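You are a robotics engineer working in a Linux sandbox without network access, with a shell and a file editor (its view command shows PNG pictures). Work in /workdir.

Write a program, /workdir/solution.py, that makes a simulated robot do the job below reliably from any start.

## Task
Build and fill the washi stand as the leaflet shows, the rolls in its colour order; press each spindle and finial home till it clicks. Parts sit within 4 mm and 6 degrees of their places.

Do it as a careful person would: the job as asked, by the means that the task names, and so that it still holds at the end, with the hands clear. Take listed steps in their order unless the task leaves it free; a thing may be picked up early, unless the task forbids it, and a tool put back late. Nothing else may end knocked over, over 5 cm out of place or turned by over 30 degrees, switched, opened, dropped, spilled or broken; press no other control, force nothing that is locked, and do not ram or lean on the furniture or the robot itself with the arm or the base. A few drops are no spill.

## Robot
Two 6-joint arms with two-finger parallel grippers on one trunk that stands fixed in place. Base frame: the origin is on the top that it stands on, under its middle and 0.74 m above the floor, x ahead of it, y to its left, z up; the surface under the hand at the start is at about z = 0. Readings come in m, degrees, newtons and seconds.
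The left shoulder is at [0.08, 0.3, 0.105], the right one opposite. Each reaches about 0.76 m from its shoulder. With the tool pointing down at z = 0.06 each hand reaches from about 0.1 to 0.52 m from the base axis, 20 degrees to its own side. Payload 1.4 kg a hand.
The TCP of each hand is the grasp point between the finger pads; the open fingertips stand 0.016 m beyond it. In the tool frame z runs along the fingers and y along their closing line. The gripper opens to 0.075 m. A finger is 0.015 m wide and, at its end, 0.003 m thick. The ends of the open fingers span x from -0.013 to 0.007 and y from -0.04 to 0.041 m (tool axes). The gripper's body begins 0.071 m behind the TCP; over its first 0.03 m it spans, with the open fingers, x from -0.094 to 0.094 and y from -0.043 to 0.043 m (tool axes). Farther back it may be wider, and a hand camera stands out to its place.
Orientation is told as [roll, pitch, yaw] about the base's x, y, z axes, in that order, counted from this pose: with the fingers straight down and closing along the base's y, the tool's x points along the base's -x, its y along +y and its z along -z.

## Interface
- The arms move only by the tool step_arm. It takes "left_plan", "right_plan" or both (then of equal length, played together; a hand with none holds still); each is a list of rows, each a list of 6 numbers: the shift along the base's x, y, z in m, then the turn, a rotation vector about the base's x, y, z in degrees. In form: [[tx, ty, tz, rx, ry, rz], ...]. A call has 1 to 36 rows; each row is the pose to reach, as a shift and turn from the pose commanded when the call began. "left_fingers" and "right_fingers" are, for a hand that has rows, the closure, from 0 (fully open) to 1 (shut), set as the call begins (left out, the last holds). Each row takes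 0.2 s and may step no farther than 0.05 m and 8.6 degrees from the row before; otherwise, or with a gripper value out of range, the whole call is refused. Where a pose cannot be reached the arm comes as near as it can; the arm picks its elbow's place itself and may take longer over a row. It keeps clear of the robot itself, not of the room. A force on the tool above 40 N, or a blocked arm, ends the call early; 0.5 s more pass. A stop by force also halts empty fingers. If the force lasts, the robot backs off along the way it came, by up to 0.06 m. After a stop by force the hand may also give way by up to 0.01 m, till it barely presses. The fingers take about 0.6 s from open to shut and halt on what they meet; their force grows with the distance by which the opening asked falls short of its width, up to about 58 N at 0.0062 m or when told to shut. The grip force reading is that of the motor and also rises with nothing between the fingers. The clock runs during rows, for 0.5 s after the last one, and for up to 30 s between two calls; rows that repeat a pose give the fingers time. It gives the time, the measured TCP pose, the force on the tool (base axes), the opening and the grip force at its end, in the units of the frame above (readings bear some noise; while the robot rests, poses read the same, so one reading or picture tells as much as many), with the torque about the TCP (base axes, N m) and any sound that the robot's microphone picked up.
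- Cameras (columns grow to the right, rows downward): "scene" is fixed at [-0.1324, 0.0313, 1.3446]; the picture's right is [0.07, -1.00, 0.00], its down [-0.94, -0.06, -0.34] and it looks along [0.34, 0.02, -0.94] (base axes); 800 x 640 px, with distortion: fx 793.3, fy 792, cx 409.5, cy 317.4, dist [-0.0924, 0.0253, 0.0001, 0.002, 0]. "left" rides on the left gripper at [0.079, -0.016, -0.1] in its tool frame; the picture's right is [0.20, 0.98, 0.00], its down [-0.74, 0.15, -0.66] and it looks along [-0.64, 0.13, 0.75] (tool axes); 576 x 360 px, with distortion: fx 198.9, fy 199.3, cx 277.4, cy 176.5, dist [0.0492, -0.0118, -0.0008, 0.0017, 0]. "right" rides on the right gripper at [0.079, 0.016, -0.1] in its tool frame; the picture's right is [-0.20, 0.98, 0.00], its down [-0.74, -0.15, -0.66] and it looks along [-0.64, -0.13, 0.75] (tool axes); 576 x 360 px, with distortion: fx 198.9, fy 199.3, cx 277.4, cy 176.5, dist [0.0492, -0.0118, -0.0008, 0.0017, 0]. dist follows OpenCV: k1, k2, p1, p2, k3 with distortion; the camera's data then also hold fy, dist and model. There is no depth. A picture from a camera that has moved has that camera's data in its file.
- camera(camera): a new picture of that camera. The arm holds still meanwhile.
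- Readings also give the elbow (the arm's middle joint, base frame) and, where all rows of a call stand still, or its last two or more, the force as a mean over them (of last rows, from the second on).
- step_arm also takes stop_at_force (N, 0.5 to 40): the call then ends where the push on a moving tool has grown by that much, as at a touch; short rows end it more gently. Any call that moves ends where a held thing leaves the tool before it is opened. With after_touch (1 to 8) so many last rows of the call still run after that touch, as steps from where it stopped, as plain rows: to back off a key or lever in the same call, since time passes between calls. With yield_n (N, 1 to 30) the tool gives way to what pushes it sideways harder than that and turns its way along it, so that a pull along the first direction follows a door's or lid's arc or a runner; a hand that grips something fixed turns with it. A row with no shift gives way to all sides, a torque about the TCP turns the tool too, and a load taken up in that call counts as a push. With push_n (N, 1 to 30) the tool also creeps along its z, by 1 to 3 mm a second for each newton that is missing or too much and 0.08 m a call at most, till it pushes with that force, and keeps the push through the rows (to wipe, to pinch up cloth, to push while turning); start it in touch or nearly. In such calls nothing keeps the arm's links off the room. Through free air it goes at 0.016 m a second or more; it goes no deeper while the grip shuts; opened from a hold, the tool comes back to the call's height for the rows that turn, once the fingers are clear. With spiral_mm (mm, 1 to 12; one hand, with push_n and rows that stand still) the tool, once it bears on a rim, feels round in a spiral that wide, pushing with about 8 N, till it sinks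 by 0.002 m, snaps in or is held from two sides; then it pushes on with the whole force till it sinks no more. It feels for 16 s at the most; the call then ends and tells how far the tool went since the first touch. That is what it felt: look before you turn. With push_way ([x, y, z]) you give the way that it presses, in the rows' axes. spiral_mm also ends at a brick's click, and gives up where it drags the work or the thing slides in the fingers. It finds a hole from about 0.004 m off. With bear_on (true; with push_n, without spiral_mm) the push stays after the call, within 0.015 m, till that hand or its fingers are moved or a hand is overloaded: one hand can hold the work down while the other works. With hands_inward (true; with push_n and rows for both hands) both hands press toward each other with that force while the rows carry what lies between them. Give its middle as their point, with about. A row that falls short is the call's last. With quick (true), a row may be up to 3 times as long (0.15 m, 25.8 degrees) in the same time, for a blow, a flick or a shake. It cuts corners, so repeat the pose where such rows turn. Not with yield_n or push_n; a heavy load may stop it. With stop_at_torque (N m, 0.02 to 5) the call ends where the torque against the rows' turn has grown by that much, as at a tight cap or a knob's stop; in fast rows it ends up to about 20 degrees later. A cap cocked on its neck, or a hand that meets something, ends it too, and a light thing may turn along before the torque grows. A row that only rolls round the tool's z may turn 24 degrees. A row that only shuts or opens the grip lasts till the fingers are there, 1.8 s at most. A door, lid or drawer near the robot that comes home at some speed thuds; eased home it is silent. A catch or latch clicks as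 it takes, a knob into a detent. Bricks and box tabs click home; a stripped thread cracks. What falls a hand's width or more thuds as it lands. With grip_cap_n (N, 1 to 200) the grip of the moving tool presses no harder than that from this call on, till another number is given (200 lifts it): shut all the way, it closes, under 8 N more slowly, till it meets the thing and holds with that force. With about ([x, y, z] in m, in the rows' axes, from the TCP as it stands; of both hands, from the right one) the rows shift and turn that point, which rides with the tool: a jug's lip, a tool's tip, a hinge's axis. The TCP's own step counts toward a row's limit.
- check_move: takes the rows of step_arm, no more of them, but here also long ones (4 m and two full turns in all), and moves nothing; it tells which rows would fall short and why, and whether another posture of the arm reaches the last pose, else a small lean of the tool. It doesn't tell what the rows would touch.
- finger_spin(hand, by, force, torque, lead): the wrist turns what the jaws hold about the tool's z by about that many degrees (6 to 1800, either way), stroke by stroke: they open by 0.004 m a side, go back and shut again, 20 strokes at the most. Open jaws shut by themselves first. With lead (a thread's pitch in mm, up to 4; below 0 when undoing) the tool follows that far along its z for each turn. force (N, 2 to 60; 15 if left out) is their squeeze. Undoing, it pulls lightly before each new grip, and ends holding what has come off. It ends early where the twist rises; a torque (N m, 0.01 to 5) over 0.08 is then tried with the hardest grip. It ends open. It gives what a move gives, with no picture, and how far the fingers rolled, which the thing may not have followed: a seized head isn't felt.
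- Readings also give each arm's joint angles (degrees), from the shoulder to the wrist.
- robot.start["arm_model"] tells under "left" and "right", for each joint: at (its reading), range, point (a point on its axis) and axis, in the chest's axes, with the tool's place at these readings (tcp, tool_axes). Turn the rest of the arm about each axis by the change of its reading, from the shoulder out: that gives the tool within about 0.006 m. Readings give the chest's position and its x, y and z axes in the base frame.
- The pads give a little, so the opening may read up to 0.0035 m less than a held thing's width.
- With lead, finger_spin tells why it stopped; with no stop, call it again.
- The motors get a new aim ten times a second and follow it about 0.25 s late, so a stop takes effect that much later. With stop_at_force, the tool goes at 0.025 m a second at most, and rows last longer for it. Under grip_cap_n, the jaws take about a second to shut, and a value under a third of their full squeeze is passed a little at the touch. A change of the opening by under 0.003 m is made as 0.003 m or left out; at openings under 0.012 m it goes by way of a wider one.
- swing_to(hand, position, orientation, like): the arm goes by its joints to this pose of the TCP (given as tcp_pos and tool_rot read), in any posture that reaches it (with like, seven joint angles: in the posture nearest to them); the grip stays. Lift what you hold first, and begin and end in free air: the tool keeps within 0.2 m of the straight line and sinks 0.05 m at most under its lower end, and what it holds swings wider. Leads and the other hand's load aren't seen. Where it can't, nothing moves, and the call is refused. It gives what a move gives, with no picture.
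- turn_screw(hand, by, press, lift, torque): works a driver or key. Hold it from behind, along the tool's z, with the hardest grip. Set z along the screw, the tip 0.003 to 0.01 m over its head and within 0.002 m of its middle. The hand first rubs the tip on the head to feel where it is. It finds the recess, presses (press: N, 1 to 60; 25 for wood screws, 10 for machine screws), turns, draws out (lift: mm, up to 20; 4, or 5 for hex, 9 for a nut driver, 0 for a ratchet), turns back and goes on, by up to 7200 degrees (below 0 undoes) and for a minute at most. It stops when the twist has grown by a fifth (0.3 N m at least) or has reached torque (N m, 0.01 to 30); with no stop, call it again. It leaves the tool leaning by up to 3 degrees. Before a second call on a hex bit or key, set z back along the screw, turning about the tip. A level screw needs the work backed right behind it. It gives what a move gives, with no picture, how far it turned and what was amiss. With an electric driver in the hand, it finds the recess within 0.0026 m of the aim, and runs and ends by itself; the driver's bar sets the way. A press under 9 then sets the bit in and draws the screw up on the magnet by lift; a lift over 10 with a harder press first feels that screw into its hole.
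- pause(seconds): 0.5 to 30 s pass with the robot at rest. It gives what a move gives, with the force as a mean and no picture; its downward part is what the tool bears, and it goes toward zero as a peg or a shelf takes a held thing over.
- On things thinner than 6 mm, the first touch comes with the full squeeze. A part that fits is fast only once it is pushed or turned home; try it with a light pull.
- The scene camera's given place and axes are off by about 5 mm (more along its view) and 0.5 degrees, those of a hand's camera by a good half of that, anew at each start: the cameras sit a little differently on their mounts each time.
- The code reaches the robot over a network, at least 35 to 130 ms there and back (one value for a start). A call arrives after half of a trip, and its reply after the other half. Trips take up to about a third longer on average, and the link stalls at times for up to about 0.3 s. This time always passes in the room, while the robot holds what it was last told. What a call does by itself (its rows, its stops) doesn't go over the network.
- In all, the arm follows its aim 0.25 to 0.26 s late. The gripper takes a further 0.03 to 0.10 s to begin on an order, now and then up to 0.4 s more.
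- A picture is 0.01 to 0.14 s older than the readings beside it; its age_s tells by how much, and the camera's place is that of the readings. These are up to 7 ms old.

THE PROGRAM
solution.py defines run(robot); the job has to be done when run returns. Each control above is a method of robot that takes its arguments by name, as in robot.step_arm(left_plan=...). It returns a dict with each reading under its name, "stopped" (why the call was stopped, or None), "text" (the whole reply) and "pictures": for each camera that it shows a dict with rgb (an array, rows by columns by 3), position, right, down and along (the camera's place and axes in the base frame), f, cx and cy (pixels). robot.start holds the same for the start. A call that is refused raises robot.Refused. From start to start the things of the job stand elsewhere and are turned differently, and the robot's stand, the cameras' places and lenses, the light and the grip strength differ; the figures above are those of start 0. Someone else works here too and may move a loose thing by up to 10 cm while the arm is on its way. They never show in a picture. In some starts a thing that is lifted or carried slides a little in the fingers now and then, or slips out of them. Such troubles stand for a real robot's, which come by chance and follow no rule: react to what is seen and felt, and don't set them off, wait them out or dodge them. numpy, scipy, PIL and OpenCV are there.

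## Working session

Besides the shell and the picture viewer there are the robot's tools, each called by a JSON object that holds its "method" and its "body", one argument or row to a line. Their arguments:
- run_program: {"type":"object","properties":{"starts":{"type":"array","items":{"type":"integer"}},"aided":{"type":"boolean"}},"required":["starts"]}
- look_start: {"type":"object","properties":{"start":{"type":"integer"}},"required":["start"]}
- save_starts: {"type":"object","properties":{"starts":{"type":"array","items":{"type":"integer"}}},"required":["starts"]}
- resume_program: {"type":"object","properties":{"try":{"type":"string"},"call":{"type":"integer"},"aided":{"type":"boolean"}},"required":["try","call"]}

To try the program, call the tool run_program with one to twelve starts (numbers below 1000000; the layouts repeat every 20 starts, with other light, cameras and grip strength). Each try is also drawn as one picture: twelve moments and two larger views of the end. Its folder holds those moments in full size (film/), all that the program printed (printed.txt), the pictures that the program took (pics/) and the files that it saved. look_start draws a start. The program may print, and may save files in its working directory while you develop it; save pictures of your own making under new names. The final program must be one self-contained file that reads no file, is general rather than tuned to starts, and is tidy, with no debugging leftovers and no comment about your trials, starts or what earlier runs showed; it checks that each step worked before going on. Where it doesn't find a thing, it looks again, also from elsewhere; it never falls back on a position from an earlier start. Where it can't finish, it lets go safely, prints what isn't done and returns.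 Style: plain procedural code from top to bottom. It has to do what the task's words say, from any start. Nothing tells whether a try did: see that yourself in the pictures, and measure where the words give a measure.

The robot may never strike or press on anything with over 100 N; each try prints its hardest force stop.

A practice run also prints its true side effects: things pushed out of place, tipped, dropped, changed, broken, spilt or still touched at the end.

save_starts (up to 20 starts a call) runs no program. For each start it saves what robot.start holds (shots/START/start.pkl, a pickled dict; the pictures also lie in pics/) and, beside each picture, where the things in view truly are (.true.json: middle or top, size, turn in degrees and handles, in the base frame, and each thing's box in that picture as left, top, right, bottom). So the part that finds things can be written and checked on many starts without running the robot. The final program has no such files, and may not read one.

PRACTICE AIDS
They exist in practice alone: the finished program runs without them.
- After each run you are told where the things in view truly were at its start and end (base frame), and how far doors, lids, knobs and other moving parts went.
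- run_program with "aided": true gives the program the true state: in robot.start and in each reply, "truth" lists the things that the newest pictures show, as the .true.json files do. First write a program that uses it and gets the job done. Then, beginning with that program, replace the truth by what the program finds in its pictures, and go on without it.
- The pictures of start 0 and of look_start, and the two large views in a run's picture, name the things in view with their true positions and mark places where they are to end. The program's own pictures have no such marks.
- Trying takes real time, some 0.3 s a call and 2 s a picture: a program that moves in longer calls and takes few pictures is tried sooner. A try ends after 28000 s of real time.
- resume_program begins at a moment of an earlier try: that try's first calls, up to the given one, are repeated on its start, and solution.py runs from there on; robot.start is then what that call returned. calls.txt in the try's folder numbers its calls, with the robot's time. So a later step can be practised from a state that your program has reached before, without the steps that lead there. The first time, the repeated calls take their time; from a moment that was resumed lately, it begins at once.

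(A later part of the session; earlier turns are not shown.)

```bash
cd /workdir; wc -l src/*.py dev/*.py; cat src/10_geometry.py src/30_arms.py
```

```text
   271 src/10_geometry.py
   252 src/20_edges.py
   166 src/30_arms.py
   318 src/35_finding.py
   188 src/40_motion.py
   151 src/50_grips.py
   361 src/60_handling.py
   105 src/70_run.py
    93 dev/ba.py
    21 dev/cam.py
    30 dev/e2.py
     7 dev/ed.py
    23 dev/errfit.py
    15 dev/fing.py
    66 dev/fing2.py
    57 dev/fit0.py
    65 dev/kin.py
    45 dev/load.py
    15 dev/play.py
    17 dev/rec.py
    32 dev/rp.py
    19 dev/shim.py
    17 dev/t1.py
    20 dev/t2.py
    15 dev/t3.py
    17 dev/t4.py
    22 dev/t5.py
    60 dev/trace.py
    37 dev/x1.py
    29 dev/x2.py
    61 dev/x3.py
    18 dev/x4.py
  2613 total
"""Build and fill the washi tape stand.

The scene camera finds the board and the loose parts.  Each hand camera is fitted to the
edges of the board and the stand, which also teaches the program how far the arm's readings
are off.  Every part is then looked at, picked, measured in the fingers, steered over its
seat by eye, put on and checked.  Units are metres, radians where not said otherwise;
poses are 4 x 4 matrices.
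"""
import cv2
import numpy as np
from scipy.spatial import ConvexHull
from scipy.spatial.transform import Rotation

# ---------------------------------------------------------------- the job and its things

SPINDLES = ['short', 'medium', 'tall']          # from the robot's left to its right
ROLLS = {'short': ['pink', 'red'],              # the leaflet's colour order, bottom first
         'medium': ['orange', 'yellow', 'green'],
         'tall': ['teal', 'blue', 'purple', 'black', 'white']}
FINIALS = {'short': 'finial 1', 'medium': 'finial 2', 'tall': 'finial 3'}
PARTS = SPINDLES + [colour for size in SPINDLES for colour in ROLLS[size]] + list(FINIALS.values())

MAT_TOP, RACK_TOP, BASE_TOP = 0.007, 0.023, 0.029
BOARD_HALF, RACK_HALF, BASE_HALF = (0.16, 0.34), (0.0225, 0.105), (0.042, 0.12)
MAT_RIM, RACK_AHEAD, BASE_AHEAD, LEAFLET_AHEAD = 0.0047, 0.105, -0.075, 0.172
HOLE_AT = {'short': 0.078, 'medium': 0.0, 'tall': -0.078}
TENON_R = {'short': 0.005, 'medium': 0.0065, 'tall': 0.008}
BODY = {'short': 0.034, 'medium': 0.049, 'tall': 0.079}
TENON, STUD, STUD_R, SPINDLE_R = 0.015, 0.01, 0.005, 0.0127
ROLL_R, ROLL_BORE, ROLL_H = 0.0214, 0.0145, 0.015
FINIAL_R, FINIAL_H = 0.017, 0.023

# Each part is turned about its z axis.  Sections: (from z, to z, radius there, radius there).
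SECTIONS = {'roll': [(-ROLL_H / 2, ROLL_H / 2, ROLL_R, ROLL_R)],
            'finial': [(0, 0.016, FINIAL_R, FINIAL_R), (0.016, FINIAL_H, FINIAL_R, 0.008)]}
for size in SPINDLES:
    PROFILE = [(-TENON, TENON_R[size] - 0.0015), (0.0015 - TENON, TENON_R[size]), (0, TENON_R[size]),
               (0, SPINDLE_R), (BODY[size] - 0.003, SPINDLE_R), (BODY[size], SPINDLE_R - 0.003),
               (BODY[size], STUD_R), (BODY[size] + STUD - 0.001, STUD_R), (BODY[size] + STUD, STUD_R - 0.001)]
    SECTIONS[size] = [(z0, z1, r0, r1) for (z0, r0), (z1, r1) in zip(PROFILE, PROFILE[1:]) if z1 > z0]

# ---------------------------------------------------------------- the robot

SIDE, OTHER = {'left': 1, 'right': -1}, {'left': 'right', 'right': 'left'}
UPPER_ARM, FOREARM, WRIST, HAND, CRANK, ELBOW_BEND = 0.264, 0.2522, 0.0741, 0.1662, 0.044, 0.2403
JOINT_LOW = np.radians([-148, -88, 2, -88, -88, -118])
JOINT_HIGH = np.radians([148, 118, 175, 88, 88, 118])
JOINT_STIFFNESS = np.array([80, 80, 80, 10, 10, 10])        # N m per radian
FULL_OPENING, CAMERA_R = 0.075, 0.022
TOOL_DOWN = np.diag([-1.0, 1.0, -1.0])
# A finger's outline as its camera sees it, in the tool frame with y counted from the pad.
FINGER_FRONT = np.array([(6.2, 1.8, 19), (6.2, 7.5, -11.3), (6.2, 24, -50.5)]) / 1000
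FINGER_BACK = np.array([(-5, -0.5, 16), (-52, 2.2, -36.5)]) / 1000

UP = np.array([0.0, 0.0, 1.0])


class Failed(Exception):
    """A step did not work; the text says why."""


# ---------------------------------------------------------------- poses

def unit(v):
    return v / (np.linalg.norm(v, axis=-1, keepdims=True) + 1e-12)


def turn(vector):
    vector = np.array(vector, float)
    return Rotation.from_rotvec(vector.reshape(-1, 3)).as_matrix().reshape(vector.shape + (3,))


def turn_of(matrix):
    return Rotation.from_matrix(matrix[..., :3, :3]).as_rotvec()


def spin(axis, angle):
    return turn(np.multiply.outer(angle, np.eye(3)[axis]))


def frame(position, axes=np.eye(3)):
    position, axes = np.asarray(position, float), np.asarray(axes, float)
    pose = np.zeros(np.broadcast_shapes(position.shape[:-1], axes.shape[:-2]) + (4, 4))
    pose[..., :3, :3], pose[..., :3, 3], pose[..., 3, 3] = axes, position, 1
    return pose


def frame_along(position, axis):
    x = unit(np.cross(axis, [0, 1, 0] if abs(axis[1]) < 0.8 else [1, 0, 0]))
    return frame(position, np.column_stack([x, np.cross(unit(axis), x), unit(axis)]))


def inverse(pose):
    return np.linalg.inv(pose)


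def place(pose, points):
    """Points given in a frame (or in a stack of frames), in the world."""
    points = np.asarray(points, float)
    if pose.ndim == 2:
        return points @ pose[:3, :3].T + pose[:3, 3]
    return points @ np.swapaxes(pose[..., :3, :3], -1, -2) + pose[..., None, :3, 3]


def raised(pose, height):
    return frame(np.multiply.outer(height, UP)) @ pose


def nudge(step, pivot):
    """The motion that turns by step[:3] about the pivot and then shifts by step[3:]."""
    axes = turn(step[:3])
    return frame(pivot - axes @ pivot + step[3:], axes)


def difference(pose, other):
    """The step that nudges the other pose, about its own origin, onto this one."""
    return np.r_[turn_of(pose[:3, :3] @ other[:3, :3].T), pose[:3, 3] - other[:3, 3]]


def tool_axes(heading, tilt):
    """Fingers down, camera behind them; then tilted so that they point along the heading."""
    return spin(2, heading) @ spin(1, -np.asarray(tilt, float)) @ TOOL_DOWN


# ---------------------------------------------------------------- arm kinematics

def arm_chain(hand, joints):
    """The tool's pose, and the shoulder, elbow and the two wrist points."""
    swing, shoulder, elbow, pitch, yaw, roll = np.moveaxis(joints, -1, 0)
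    plane = spin(2, swing)
    points = [np.array([0.06, 0.3 * SIDE[hand], 0.105]) + 0.02 * plane[..., 0]]
    for length, slope in [(UPPER_ARM, shoulder), (FOREARM, shoulder + elbow - ELBOW_BEND),
                          (WRIST, shoulder + elbow + pitch)]:
        link = plane @ spin(1, slope)
        points.append(points[-1] + length * link[..., 2])
    axes = link @ spin(0, -yaw) @ spin(2, roll)
    tool = frame(points[-1] + HAND * axes[..., 2] + CRANK * axes[..., 0], axes)
    return tool, np.stack(points, -2)


def arm_joints(hand, tool):
    """Joint angles for a tool pose; the elbow comes out straight where it is too far."""
    x, z = tool[..., :3, 0], tool[..., :3, 2]
    wrist = tool[..., :3, 3] - HAND * z - CRANK * x - [0.06, 0.3 * SIDE[hand], 0.105]
    swing = np.arctan2(wrist[..., 1], wrist[..., 0])
    plane = spin(2, swing)
    yaw = np.arcsin(np.clip((z * plane[..., 1]).sum(-1), -1, 1))
    slope = np.arctan2((z * plane[..., 0]).sum(-1), z[..., 2]) % (2 * np.pi)
    out = np.hypot(wrist[..., 0], wrist[..., 1]) - 0.02 - WRIST * np.sin(slope)
    up = wrist[..., 2] - WRIST * np.cos(slope)
    bend = np.arccos(np.clip((out**2 + up**2 - UPPER_ARM**2 - FOREARM**2)
                             / (2 * UPPER_ARM * FOREARM), -1, 1))
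    shoulder = np.arctan2(out, up) - np.arctan2(FOREARM * np.sin(bend),
                                                UPPER_ARM + FOREARM * np.cos(bend))
    unrolled = (plane @ spin(1, slope))[..., 0]
    roll = np.arctan2((x * np.cross(z, unrolled)).sum(-1), (x * unrolled).sum(-1))
    elbow = bend + ELBOW_BEND
    return np.stack([swing, shoulder, elbow, slope - shoulder - elbow, yaw, roll], -1)


def joint_torques(hand, tool, point):
    """What each joint has to bring up for the tool to press down with 1 N at a point that it carries."""
    joints, local = arm_joints(hand, tool), inverse(tool) @ np.r_[point, 1]
    heights = [(arm_chain(hand, joints + 1e-5 * row)[0][..., 2, :] * local).sum(-1) for row in np.eye(6)]
    return (np.stack(heights, -1) - (arm_chain(hand, joints)[0][..., 2, :] * local).sum(-1)[..., None]) / -1e-5


def joint_room(joints):
    """Degrees left to the nearest joint limit or to a nearly straight elbow."""
    room = np.minimum(joints - JOINT_LOW, JOINT_HIGH - joints).min(-1)
    return np.degrees(np.minimum(room, joints[..., 2] - ELBOW_BEND - 0.3))


# ---------------------------------------------------------------- solids
# A solid is ('hull', planes) or ('turned', pose, sections, bore radius).

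def hull(points):
    return ('hull', np.unique(ConvexHull(points).equations.round(9), axis=0))


def box(pose, low, high):
    return hull(place(pose, [(x, y, z) for x in (low[0], high[0]) for y in (low[1], high[1])
                             for z in (low[2], high[2])]))


def slab(pose, half, top):
    return box(pose, (-half[0], -half[1], -0.05), (half[0], half[1], top))


def rod(start, end, radius):
    return ('turned', frame_along(start, end - start), [(0, np.linalg.norm(end - start), radius, radius)], 0)


def kind_of(name):
    return name if name in SPINDLES else 'finial' if name in FINIALS.values() else 'roll'


def width_of(name):
    return 2 * max(section[2] for section in SECTIONS[kind_of(name)])


def part_solids(name, pose):
    return [('turned', pose, SECTIONS[kind_of(name)], ROLL_BORE if kind_of(name) == 'roll' else 0)]


def distance_to(points, solids):
    """For each point, about how far it lies outside the nearest solid."""
    nearest = np.full(points.shape[:-1], 1.0)
    for solid in solids:
        if solid[0] == 'hull':
            nearest = np.minimum(nearest, (points @ solid[1][:, :3].T + solid[1][:, 3]).max(-1))
            continue
        _, pose, sections, _ = solid
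        local = (points - pose[:3, 3]) @ pose[:3, :3]
        out = np.hypot(local[..., 0], local[..., 1])
        for z0, z1, r0, r1 in sections:
            if z1 - z0 > 0.002:
                across, along = out - max(r0, r1), np.abs(local[..., 2] - (z0 + z1) / 2) - (z1 - z0) / 2
                nearest = np.minimum(nearest, np.where((across > 0) & (along > 0), np.hypot(across, along),
                                                       np.maximum(across, along)))
    return nearest


def hidden(points, eye, solids, grow):
    """Which points the solids, grown by so much, hide from the eye."""
    covered = np.zeros(len(points), bool)
    for solid in solids:
        if solid[0] == 'hull':
            outside = points @ solid[1][:, :3].T + solid[1][:, 3] - grow
            rate = (eye - points) @ solid[1][:, :3].T + 1e-12
            enter = np.where(rate < 0, -outside / rate, 0).max(1, initial=0)
            leave = np.where(rate > 0, -outside / rate, 1).min(1, initial=1)
            covered |= enter < leave
            continue
        _, pose, sections, bore = solid
        start, way = (points - pose[:3, 3]) @ pose[:3, :3], (eye - points) @ pose[:3, :3] + 1e-9
        speed = np.hypot(way[:, 0], way[:, 1])
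        nearest = -(start[:, :2] * way[:, :2]).sum(1) / speed**2
        miss = np.hypot(*(start + nearest[:, None] * way).T[:2])
        if not (miss < np.max(sections, 0)[2:].max() + grow).any():
            continue
        # Along each ray: where it enters and leaves a section's slab, and where it cuts deepest.
        z0, z1, r0, r1 = np.array(sections).T[..., None]
        ends = (np.array([z0 - grow * (z0 == z0[0]), z1 + grow * (z1 == z1[-1])]) - start[:, 2]) / way[:, 2]
        enter, leave = np.maximum(ends.min(0), 0), np.minimum(ends.max(0), 1)
        taper = (r1 - r0) / (z1 - z0)
        widening = taper * way[:, 2]
        deepest = nearest + widening * miss / speed / np.sqrt(np.maximum(speed**2 - widening**2, 1e-14))
        along = np.array([enter, leave, np.clip(deepest, enter, leave)])
        out = np.hypot(miss, (along - nearest) * speed)
        within = out[2] < r0 + taper * (start[:, 2] + along[2] * way[:, 2] - z0) + grow
        covered |= ((enter < leave) & within & (out.max(0) > (bore - grow if bore else -1))).any(0)
    return covered


def gripper_pieces(opening):
    """Corners of the convex pieces of fingers and palm, in the tool frame."""
    tip = [(6.5, 0, 19), (6.5, 2.5, 19), (-5, 0, 16), (-5, 2.5, 16)]
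    middle = [(6.5, 0, -11), (6.5, 7.5, -11), (-28, 0, -11), (-28, 4, -11)]
    knee = [(6.5, 0, -51), (6.5, 25, -51), (-64, 0, -51), (-64, 12, -51)]
    root = [(6.5, 0, -70), (6.5, 25, -70), (-94, 0, -66), (-94, 20, -66)]
    pieces = [(np.array(a + b) / 1000 + [0, opening / 2, 0]) * [1, side, 1] for side in (1, -1)
              for a, b in [(tip, middle), (middle, knee), (knee, root)]]
    palm = [(x, y, z) for x in (-94, 6.5) for y in (-47, 47) for z in (-59, -105)]
    return pieces + [np.array(palm) / 1000]


def gripper_solids(tool, opening):
    return [hull(place(tool, piece)) for piece in gripper_pieces(opening)]


# ---------------------------------------------------------------- what is known

world = {'board': None, 'base': None,      # their poses
         'parts': {},                       # the pose of each part that has been found
         'fitted': [],                      # the parts that are on the stand for good
         'handled': set(),                  # the parts that have been gripped
         'last seen': {},                   # where parts went missing
         'mirages': [],                     # where parts seemed to be, but were not
         'bad grips': [],                   # hands and tool poses that did not get hold of a part
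         'clicked': False,                  # whether the part in hand has clicked
         'hand': None,                      # the hand that worked last
         'grey': {}}                        # the mat's colour to each camera
arms = {}

# An arm's errors: joint zeros, tool turn and shift, foot shift and sag, which stay, and the
# play of the joints and the tool, which changes with every move.
LASTING = np.r_[np.radians([1, 1.5, 1.5, 2.5, 2.5, 2.5, 0.4, 0.4, 0.4]), [0.008] * 6, 0.02, 0.02]
PASSING = np.r_[np.radians([0.15, 0.15, 0.2, 0.3, 0.3, 0.3]), [0.0008] * 3]


def note_pose(hand, read):
    """Take in the pose that a hand reads; what was known of its play fades as it moves."""
    joints, sizes = arm_joints(hand, read), np.r_[LASTING, PASSING]
    arm = arms.setdefault(hand, {'joints': joints, 'errors': 0 * sizes, 'doubt': np.diag(sizes**2),
                                 'holds': None, 'trued': False})
    kept = np.ones(len(sizes))
    kept[len(LASTING):] = np.exp(-np.abs(joints - arm['joints']).max() / 0.1 - 0.05)
    arm.update(read=read, joints=joints, errors=arm['errors'] * kept,
               doubt=arm['doubt'] * np.outer(kept, kept) + np.diag((1 - kept**2) * sizes**2))


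def take_readings(reply):
    world['clicked'] |= any(word in str(reply.get('heard')) for word in ('snap', 'click'))
    for hand in SIDE:
        if hand + '_tcp_pos' in reply:
            axes = Rotation.from_euler('xyz', reply[hand + '_tool_rot'], degrees=True).as_matrix()
            note_pose(hand, frame(reply[hand + '_tcp_pos'], axes @ TOOL_DOWN))
            arms[hand].update(opening=reply[hand + '_width'], force=np.array(reply[hand + '_wrist_force']))
    return reply


def true_tool(hand, joints=None, errors=None):
    """Where the tool truly is when the joints read like this (left out: now)."""
    joints = arms[hand]['joints'] if joints is None else joints
    errors = arms[hand]['errors'] if errors is None else errors
    zeros, twist, shift, foot, sag, play, slack = np.split(errors, [6, 9, 12, 15, 17, 23])
    points = arm_chain(hand, joints)[1][..., :2]
    levers = np.linalg.norm(points[..., -1:, :] - points[..., :2, :], axis=-1) - 0.25
    tool = arm_chain(hand, joints + zeros + play + (sag * levers) @ np.eye(6)[1:3])[0]
    return frame(foot + slack) @ tool @ frame(shift, turn(twist))


def joints_for(hand, tool):
    """The joint readings at which the tool truly has this pose."""
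    joints = arm_joints(hand, tool)
    for _ in range(4):
        joints = arm_joints(hand, tool @ inverse(true_tool(hand, joints))
                            @ arm_chain(hand, joints)[0])
    return joints


def seat_of(size):
    """The pose of a spindle that is home in the base."""
    return world['base'] @ frame([0, HOLE_AT[size], BASE_TOP])


def place_of(name):
    """A part's pose on the finished stand, and how far above that it comes clear."""
    for size in SPINDLES:
        if name == size:
            return seat_of(size), TENON
        if name == FINIALS[size]:
            return raised(seat_of(size), BODY[size]), STUD
        if name in ROLLS[size]:
            below = ROLLS[size].index(name) * ROLL_H
            return raised(seat_of(size), below + ROLL_H / 2), BODY[size] + STUD - below


def loose_parts():
    return [name for name in PARTS if name not in world['fitted'] + held_parts()]


def held_parts():
    return [arm['holds'][0] for arm in arms.values() if arm['holds']]


def table_solids(but=()):
    """The board with its rack, the base and the parts that are not in a hand."""
    solids = [slab(world['board'], BOARD_HALF, MAT_TOP), slab(world['base'], BASE_HALF, BASE_TOP),
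              slab(world['board'] @ frame([RACK_AHEAD, 0, 0]), RACK_HALF, RACK_TOP)]
    for name, pose in world['parts'].items():
        if name not in but and name not in held_parts():
            solids += part_solids(name, pose)
    return solids


def furniture():
    """The leaflet, the camera mast and the arms' feet."""
    leaflet = [(LEAFLET_AHEAD + x, y, z) for y in (-0.24, 0.24)
               for x, z in [(-0.003, 0), (0.138, 0.27), (0.3, 0.27), (0.3, 0)]]
    feet = [rod(np.array([0.06, y, 0]), np.array([0.06, y, 0.14]), 0.048) for y in (0.3, -0.3)]
    return feet + [hull(place(world['board'], leaflet)), rod(0 * UP, 0.04 * UP, 0.05),
                   rod(0 * UP, 0.09 * UP, 0.04), rod(0 * UP, np.array([-0.1, 0, 0.7]), 0.03)]


def arm_solids(hand, tool=None):
    tool = true_tool(hand) if tool is None else tool
    links = arm_chain(hand, arm_joints(hand, tool))[1]
    return ([rod(a - 0.04 * unit(b - a), b + 0.04 * unit(b - a), 0.045) for a, b in zip(links, links[1:])]
            + [box(tool, (-0.097, -0.065, -0.19), (0.01, 0.065, 0.02)),
               box(tool, (0, -0.04, -0.135), (0.11, 0.04, -0.08))])


def fit_mount(view, hand):
    """Find the camera's true pose on the tool from the outline of the fingers in its picture."""
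    given = inverse(arms[hand]['read']) @ view['camera']
    chains = [(chain + [0, arms[hand]['opening'] / 2, 0]) * [1, side, 1]
              for side in (1, -1) for chain in (FINGER_FRONT, FINGER_BACK)]
    outline = np.vstack([line(a, b)[2:-2] for chain in chains for a, b in zip(chain, chain[1:])])
    result = fit(dict(view, camera=given), lambda motion: carried(motion, outline),
                 given[:3, 3], spread_of(0.3, 3))
    arms[hand].update(given=given, mount=inverse(result['motion']) @ given)


def settle_view(view, hand):
    """Fit a hand camera's picture to the board and the stand, and learn from the misfit."""
    arm = arms[hand]

    def aim():
        view['tool'] = true_tool(hand)
        view['camera'] = view['tool'] @ arm['mount']
        view['blockers'] = (gripper_solids(view['tool'], arm['opening']) + furniture()
                            + arm_solids(OTHER[hand]))
        if arm['holds']:
            view['blockers'] += part_solids(arm['holds'][0], view['tool'] @ arm['holds'][1])

    aim()
    tool, eye = view['tool'], view['camera'][:3, 3]
    slopes = np.column_stack([difference(true_tool(hand, errors=arm['errors'] + 1e-5 * row), tool)
                              for row in np.eye(len(arm['errors']))]) / 1e-5
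    spread = slopes @ arm['doubt'] @ slopes.T
    outline = np.vstack([board_outline(world['board']), stand_outline(eye)])
    solids = table_solids()

    def edges_after(motion):
        back = inverse(motion)
        moved = dict(view, camera=back @ view['camera'], blockers=[])
        edges = carried(motion, visible_edges(moved, outline, solids))
        return edges[~hidden(edges[:, 0], eye, view['blockers'], 0.0015)]

    result = fit(view, edges_after, tool[:3, 3], spread)
    if result['share'] < 0.55 and result['count'] > 150:
        wider = fit(view, edges_after, tool[:3, 3], 6 * spread)
        if wider['share'] > result['share'] + 0.15:
            result, spread, arm['doubt'] = wider, 6 * spread, 6 * arm['doubt']
    view['settled'] = result['share'] > 0.45 and result['count'] > 60
    if view['settled']:
        step = difference(inverse(result['motion']) @ tool, tool)
        gain = arm['doubt'] @ slopes.T @ np.linalg.inv(spread)
        left_over = np.linalg.inv(np.linalg.inv(spread) + result['told'] / 2)
        arm['errors'] = arm['errors'] + gain @ step
        arm['doubt'] = arm['doubt'] - gain @ (spread - left_over) @ gain.T
        aim()
    return view
```

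```bash
cd /workdir; cat src/40_motion.py src/50_grips.py
```

```text
# ---------------------------------------------------------------- keeping clear

def skin(corners, spacing):
    """Points spread over the surface of a convex piece."""
    points = []
    for triangle in corners[ConvexHull(corners).simplices]:
        count = int(np.linalg.norm(triangle - triangle[[1, 2, 0]], axis=1).max() / 0.002) + 1
        points += [np.array([a, b, count - a - b]) @ triangle / count
                   for a in range(count + 1) for b in range(count + 1 - a)]
    kept, points = list(corners), np.array(points)
    gaps = np.linalg.norm(points[:, None] - corners, axis=-1).min(1)
    while gaps.max() > spacing:
        kept.append(points[gaps.argmax()])
        gaps = np.minimum(gaps, np.linalg.norm(points - kept[-1], axis=1))
    return np.array(kept)


FINGER_SKIN = np.vstack([skin(piece, spacing) for piece, spacing
                         in zip(gripper_pieces(0), (0.005, 0.011, 0.016))])
PALM_SKIN = skin(gripper_pieces(0)[-1], 0.018)


def hand_balls(hand, opening, holds=None):
    """The hand, its camera and what it holds, as balls (x, y, z, radius) in the tool frame."""
    finger = FINGER_SKIN + [0, opening / 2, 0]
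    points = np.vstack([finger, finger * [1, -1, 1], PALM_SKIN])
    if holds:
        rims = [circle(z * UP, r)[::6, 0] for z0, z1, r0, r1 in SECTIONS[kind_of(holds[0])]
                for z, r in zip(np.linspace(z0, z1, 4), np.linspace(r0, r1, 4))]
        points = np.vstack([points, place(holds[1], np.vstack(rims))])
    camera = np.array([0.086, -0.017 * SIDE[hand], -0.106])
    stalk = [np.r_[point, 0.01] for point in np.linspace([0, 0, -0.1], camera, 5)]
    motor = [(-CRANK, 0, z, 0.04) for z in (-0.12, -0.15, -0.18)]
    return np.vstack([np.column_stack([points, np.zeros(len(points))]), stalk, motor,
                      np.r_[camera, CAMERA_R]])


def room_solids(hand, other_tool=None):
    """The table and all that a hand has to keep clear of beside the things of the job."""
    table = ('hull', np.array([[0, 0, 1.0, 0]]))
    return [table] + furniture() + arm_solids(OTHER[hand], other_tool)


def clearance(hand, tools, balls, solids):
    """For each tool pose, the least gap between the hand or its forearm and the solids."""
    if not len(tools):
        return np.zeros(0)
    links = arm_chain(hand, arm_joints(hand, tools))[1]
    forearm = np.concatenate([np.linspace(links[:, 1], links[:, 2], 6, axis=1), links[:, 3:]], 1)
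    points = np.concatenate([place(tools, balls[:, :3]), forearm], 1)
    return (distance_to(points, solids) - np.r_[balls[:, 3], [0.045] * 7]).min(1)


# ---------------------------------------------------------------- moving

def step(robot, hand, poses, origin=None, **options):
    """Take a hand through poses, given as it would read them, from where it is or from an origin."""
    origin = arms[hand]['read'] if origin is None else origin
    rows = [np.r_[pose[:3, 3] - origin[:3, 3], np.degrees(difference(pose, origin)[:3])].tolist()
            for pose in poses]
    reply = take_readings(robot.step_arm(**{hand + '_plan': rows}, **options))
    if arms[hand]['holds'] and arms[hand]['opening'] < arms[hand]['gripped'] - 0.005:
        lose(hand)
    return reply


def lose(hand):
    """Note that a part has left the fingers, and where."""
    name, held = arms[hand]['holds']
    arms[hand]['holds'] = None
    world['parts'].pop(name, None)
    world['last seen'][name] = middle_of(name, true_tool(hand) @ held)
    raise Failed('it slipped from the fingers')


def closure(opening):
    return float(np.clip(1 - opening / FULL_OPENING, 0, 1))


def set_fingers(robot, hand, opening, force=200):
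    return step(robot, hand, [arms[hand]['read']], grip_cap_n=force, **{hand + '_fingers': closure(opening)})


def in_strides(poses, stride):
    """So few of a dense run of poses that no row is longer than the stride or 8 degrees."""
    turns = np.linalg.norm(turn_of(poses[1:, :3, :3] @ np.swapaxes(poses[:-1, :3, :3], 1, 2)), axis=1)
    shifts = np.linalg.norm(np.diff(poses[:, :3, 3], axis=0), axis=1)
    run = np.r_[0, np.cumsum(np.maximum(shifts / stride, turns / np.radians(7.5)))]
    count = int(run[-1]) + 1
    return poses[np.abs(run[:, None] - np.linspace(0, run[-1], count + 1)[1:]).argmin(0)]


def through(corners, count):
    return np.vstack([np.linspace(a, b, count) for a, b in zip(corners, corners[1:])])


def route(hand, goal, opening):
    """Joint angles to pass on a way to the goal that keeps clear of everything."""
    arm = arms[hand]
    start, end = arm_joints(hand, true_tool(hand)), arm_joints(hand, goal)
    balls = hand_balls(hand, max(opening, arm['opening']), arm['holds'])
    solids = table_solids() + room_solids(hand)
    ends = np.array([true_tool(hand), goal])
    at_ends = clearance(hand, ends, balls, solids) - 0.003
    lift, chance = np.radians([0, -1, 0, 0, 0, 0]), np.random.default_rng(0)
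    ways = [[start, start + a * lift, end + b * lift, end]
            for a in (0, 6, 12, 20, 30) for b in (0, 6, 12, 20, 30)]
    for scatter in chance.normal(size=(150, 6)) * [0.4, 0.3, 0.4, 0.4, 0.4, 0.4]:
        middle = np.clip((start + end) / 2 + 15 * lift + scatter, JOINT_LOW + 0.1, JOINT_HIGH - 0.1)
        ways.append([start, start + 8 * lift, middle, end + 8 * lift, end])
    ways.sort(key=lambda way: np.linalg.norm(np.diff(way, axis=0), axis=1).sum())
    for margin in (0.03, 0.015, 0.004):
        for way in ways:
            tools = in_strides(arm_chain(hand, through(way, 100))[0], 0.02)
            away = np.linalg.norm(tools[:, None, :3, 3] - ends[:, :3, 3], axis=-1)
            needed = np.minimum((at_ends + 0.15 * away).min(1), margin)
            if all((clearance(hand, tools[k::3], balls, solids) > needed[k::3]).all()
                   for k in range(min(3, len(tools)))):
                return way
    raise Failed(f'the {hand} arm has no clear way')


def travel(robot, hand, goal, opening=None):
    """Take a hand through free air to a pose, first straight up if it is among things."""
    lifts = raised(true_tool(hand), np.arange(0, 0.13, 0.01))
    gaps = clearance(hand, lifts, hand_balls(hand, arms[hand]['opening'], arms[hand]['holds']),
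                     table_solids() + room_solids(hand))
    clear = (np.minimum(gaps, 0.01) - (joint_room(arm_joints(hand, lifts)) < 0)).argmax()
    if clear:
        glide(robot, hand, lifts[clear])
    fingers = {} if opening is None else {hand + '_fingers': closure(opening)}
    tools = arm_chain(hand, through(route(hand, goal, opening or arms[hand]['opening']), 200))[0]
    joints = np.clip(joints_for(hand, tools), JOINT_LOW + 0.01, JOINT_HIGH - 0.01)
    poses = in_strides(arm_chain(hand, joints)[0], 0.04)
    for rows in np.array_split(np.concatenate([poses, poses[-1:]]), len(poses) // 36 + 1):
        reply = step(robot, hand, rows, **fingers)
        if reply['stopped']:
            step(robot, hand, [arms[hand]['read']] * 3)
            raise Failed(f"the {hand} arm was stopped: {reply['stopped']}")


def glide(robot, hand, goal, stride=0.02, **options):
    """Take a hand straight to a pose."""
    read = arms[hand]['read']
    change = difference(arm_chain(hand, joints_for(hand, goal))[0], read)
    count = int(max(np.linalg.norm(change[3:]) / stride, np.linalg.norm(change[:3]) / 0.1)) + 1
    shares = np.minimum(np.arange(1, min(count + 2, 37)) / count, 1)
    return step(robot, hand, [nudge(change * share, read[:3, 3]) @ read for share in shares], **options)


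def settle(robot, hand, goal, within=0.001, tries=6):
    """Correct a hand's pose till the soft joints have brought it to the goal."""
    for _ in range(tries):
        off = difference(goal, true_tool(hand))
        if np.linalg.norm(off[3:] * [1, 1, 0.6]) < within and np.linalg.norm(off[:3]) < 0.02:
            return
        glide(robot, hand, goal)


def shift(robot, hand, height):
    """Move a hand's command straight up or down, wherever the hand has got to."""
    count = int(abs(height) / 0.02) + 1
    return step(robot, hand, raised(arms[hand]['read'], height * np.minimum(np.arange(1, count + 2) / count, 1)))


def parked(hand):
    """A drawn-in pose, swung away from the stand."""
    swing = SIDE[hand] * np.clip(0.3 + 3 * SIDE[hand] * world['board'][1, 3], 0, 0.9)
    return arm_chain(hand, np.r_[swing, np.radians([-28, 118, 72, 0, 0])])[0]


def park(robot, hand):
    if np.linalg.norm(difference(parked(hand), true_tool(hand))[3:]) > 0.03:
        travel(robot, hand, parked(hand))


def viewpoint(hand, spot, distance, swing=0.0):
    """A tool pose with room around it from which the hand's camera sees a spot, or None."""
    outward = np.arctan2(spot[1] - 0.3 * SIDE[hand], spot[0] - 0.06)
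    turns, tilts, extra = np.mgrid[-0.9:0.91:0.3, -0.1:0.9:0.15, 0:0.13:0.04].reshape(3, -1)
    tools = frame(spot, tool_axes(outward + swing + turns, tilts)) @ frame(np.outer(distance + extra, -UP))
    solids = table_solids() + room_solids(hand, parked(OTHER[hand]))
    gap = clearance(hand, tools, hand_balls(hand, FULL_OPENING), solids)
    possible = (joint_room(arm_joints(hand, tools)) > 10) & (gap > 0.035)
    cost = np.abs(turns) + np.abs(tilts - 0.2) + 8 * extra
    return tools[possible][cost[possible].argmin()] if possible.any() else None


# ---------------------------------------------------------------- choosing a grip

PINCH = np.array([-0.003, 0, 0.0117])           # the point of the tool that goes on a part's axis
TURNS = frame(np.zeros(3), spin(2, np.radians(np.arange(0, 360, 10))))
LEANS = np.radians(np.r_[-140:-60:10, -60:61:5, 70:141:10])
WIDE, NARROW = 0.016, 0.008                     # how much wider than a part the fingers open
HOVER = 0.055


def grips_at(heights, leans, width, against):
    """Tool poses on a part: where on its axis, how far leaning from it, and what speaks against each."""
    heights = np.broadcast_to(heights, leans.shape)
    return {'poses': frame(np.outer(heights, UP), tool_axes(0, leans)) @ frame(-PINCH),
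            'width': width, 'against': against}


def peg_grips(shoulder, way, length, radius):
    """Grips on a spindle's tenon or stud that keep the fingers just off its shoulder."""
    corners = np.array([(6.5, 0, -30), (6.5, 0, 18), (-9, 0, 17), (-48, 0, -30)]) / 1000
    leans = LEANS[np.abs(np.cos(LEANS)) < 0.7]
    finger = (through(corners, 40) - PINCH) @ np.swapaxes(tool_axes(0, leans), 1, 2)
    back = -way * finger[..., 2]
    off = np.where(np.abs(finger[..., 0]) < SPINDLE_R, back, -1).max(1) + 0.002
    begins = off - np.where(np.abs(finger[..., 0]) < 0.001, back, -1).max(1)
    good = length - begins > 0.0065
    return grips_at(shoulder + way * off[good], leans[good], 2 * radius, 0.1 + 0.002 / (length - begins[good]))


def grip_sets(name):
    """The usual grips on a part, then others for tight spots; those on pegs serve only to shift it."""
    if name in SPINDLES:
        against = 0.2 * np.minimum(LEANS**2, 1)
        return [grips_at(min(0.7 * BODY[name], 0.048), LEANS, width_of(name), against),
                grips_at(0.4 * BODY[name], LEANS, width_of(name), against + 0.2),
                peg_grips(0, -1, TENON, TENON_R[name]), peg_grips(BODY[name], 1, STUD, STUD_R)]
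    tips = np.maximum(0.0053 * np.cos(LEANS) + 0.0095 * np.abs(np.sin(LEANS)), 0.005)
    lowest, against = SECTIONS[kind_of(name)][0][0] + 0.0022 + tips, 0.4 * np.minimum(LEANS**2, 1)
    return [grips_at(lowest, LEANS, width_of(name), against),
            grips_at(lowest + 0.003, LEANS, width_of(name), against + 0.25)]


def backed_off(tool, distance):
    """The tool drawn back as nearly upward as it can go in the plane of its fingers."""
    across = tool[..., :3, 1]
    return frame(distance * unit(UP - across[..., 2:] * across)) @ tool


def best_turns(hand, name, pose, grips, margins, rise):
    """For each grip on a part in this pose: the best tool pose round the part, its merit and opening.

    A merit near 1 is ample room for the joints and the hand, one below 0 is none.
    """
    tools = pose @ TURNS @ grips['poses'][:, None]
    room = np.minimum(*(joint_room(arm_joints(hand, backed_off(tools, back))) for back in (0, rise)))
    possible = (room > 4) & (tools[..., 2, 2] < -0.45) & (np.abs(tools[..., 2, 1]) < 0.65)
    ease = np.minimum(room / 14, 1) + room / 400 - 0.4 * np.abs(tools[..., 2, 1])
    for other, bad in world['bad grips']:
        ease -= 0.4 * (other == hand) * (np.linalg.norm((tools - bad) * [1, 1, 1, 15], axis=(-2, -1)) < 0.6)
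    solids = table_solids(but=[name]) + room_solids(hand, parked(OTHER[hand]))
    merit, openings = np.full(room.shape, -1.0), np.zeros(room.shape)
    for margin in margins:
        balls = hand_balls(hand, grips['width'] + margin)
        balls[:, 3] += 0.03 * np.linalg.norm(balls[:, :3] * [1, 0, 1] - [0, 0, 0.017], axis=1)
        free = possible & (merit.max(1, keepdims=True) < ease - 0.25)
        free[free] = clearance(hand, tools[free], balls, solids) > 0
        gap = np.minimum(*(clearance(hand, backed_off(tools[free], back), balls, solids)
                           for back in (0.004, 0.018)))
        value = np.minimum(gap / 0.005, 1) + ease[free] - 1 - 0.2 * (margin != margins[0])
        value = np.where(gap > 0, np.maximum(value, 0.01), -1)
        openings[free] = np.where(value > merit[free], grips['width'] + margin, openings[free])
        merit[free] = np.maximum(merit[free], value)
    best = np.arange(len(tools)), merit.argmax(1)
    return {'tools': tools[best], 'merit': merit[best], 'opening': openings[best]}


def ways_at(name, pose, grips, margins=(WIDE, NARROW), rise=HOVER):
    return {hand: best_turns(hand, name, pose, grips, margins, rise) for hand in SIDE}


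def best_move(grips, taking, leaving, favoured=None):
    """The hand and grip that do best both where a part is taken and where it is left."""
    moves = []
    for hand in SIDE:
        merit = np.minimum(taking[hand]['merit'], leaving[hand]['merit'])
        merit = np.where(merit > 0, np.maximum(merit - grips['against'], merit / 100), -1)
        k = merit.argmax()
        moves.append({'hand': hand, 'merit': merit[k], 'tool': taking[hand]['tools'][k], 'rest': None,
                      'opening': taking[hand]['opening'][k], 'width': grips['width']})
    return max(moves, key=lambda move: move['merit'] * (1.08 if move['hand'] == favoured else 1))


def free_poses(name):
    """Poses in which a part can rest on open, level ground; roomy ones near the stand first."""
    spots = np.mgrid[0.14:0.45:0.02, -0.3:0.31:0.02, 0:1].reshape(3, -1).T + [0, world['board'][1, 3], 0]
    spots[:, 2] = ground(spots)
    level = np.ptp(ground(spots[:, None] + circle(0 * UP, 0.035)[::10, 0]), axis=1) == 0
    gap = distance_to(spots + 0.015 * UP, table_solids(but=[name])[1:] + furniture())
    worth = np.minimum(gap, 0.08) + 4 * spots[:, 2] - 0.1 * np.linalg.norm(spots - seat_of('medium')[:3, 3] * [1, 0.5, 1], axis=1)
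    chosen = []
    for k in np.argsort(-worth):
        if level[k] and gap[k] > 0.045 and all(np.linalg.norm(spots[k] - spot) > 0.05 for spot in chosen):
            chosen.append(spots[k])
    poses = resting_poses(name, False)[::2] + (resting_poses(name, True)[1:] if kind_of(name) == 'finial' else [])
    pairs = sorted(((a, b) for a in range(min(len(chosen), 12)) for b in range(len(poses))),
                   key=lambda pair: pair[0] // 3 + 9 * (pair[1] > 0 and name not in SPINDLES))
    return [frame(chosen[a]) @ poses[b] for a, b in pairs]


def best_take(name, pose):
    """The merit of the best way to take hold of a part at all."""
    takings = [(grips, ways_at(name, pose, grips)) for grips in grip_sets(name)]
    return max(best_move(grips, taking, taking)['merit'] for grips, taking in takings)


def plan_move(name, favoured=None, aside=False):
    """How to take a part: straight to its place or, where no grip serves both, to a resting pose."""
    sets, (seat, rise) = grip_sets(name), place_of(name)
    takings, seatings, best = [], [], {'merit': -1}
    for grips in sets:
        takings.append(ways_at(name, world['parts'][name], grips))
        if grips['width'] == width_of(name) and not aside:
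            seatings.append(ways_at(name, seat, grips, (NARROW,), rise + 0.015))
            best = max(best, best_move(grips, takings[-1], seatings[-1], favoured), key=lambda move: move['merit'])
            if best['merit'] > 0.4:
                return best
    reachable = [best_move(grips, taking, taking)['merit'] for grips, taking in zip(sets, takings)]
    for pose in free_poses(name) if max(reachable) > best['merit'] else []:
        onward = 1 if aside else best_move(sets[0], ways_at(name, pose, sets[0]), seatings[0])['merit']
        for grips, taking, merit in zip(sets, takings, reachable):
            if min(merit, 0.5 * onward) > max(best['merit'], 0):
                move = best_move(grips, taking, ways_at(name, pose, grips, (NARROW,)), favoured)
                if min(move['merit'], 0.5 * onward) > best['merit']:
                    best = dict(move, merit=min(move['merit'], 0.5 * onward), rest=pose)
        if best['merit'] > min(0.35, 0.8 * max(reachable)):
            break
    return best


def centred(pose):
    """A part's pose in the tool frame once the closing fingers have squared it up."""
    return frame_along(pose[:3, 3] * [1, 0, 1], pose[:3, 2] * [1, 0, 1])


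def tool_for(hand, pose, like):
    """The tool pose, near the given one, that brings the held part to this pose."""
    part = like @ arms[hand]['holds'][1]
    swing = np.cross(part[:3, 2], pose[:3, 2])
    swing = unit(swing) * np.arctan2(np.linalg.norm(swing), part[:3, 2] @ pose[:3, 2])
    return nudge(np.r_[swing, pose[:3, 3] - part[:3, 3]], part[:3, 3]) @ like
```

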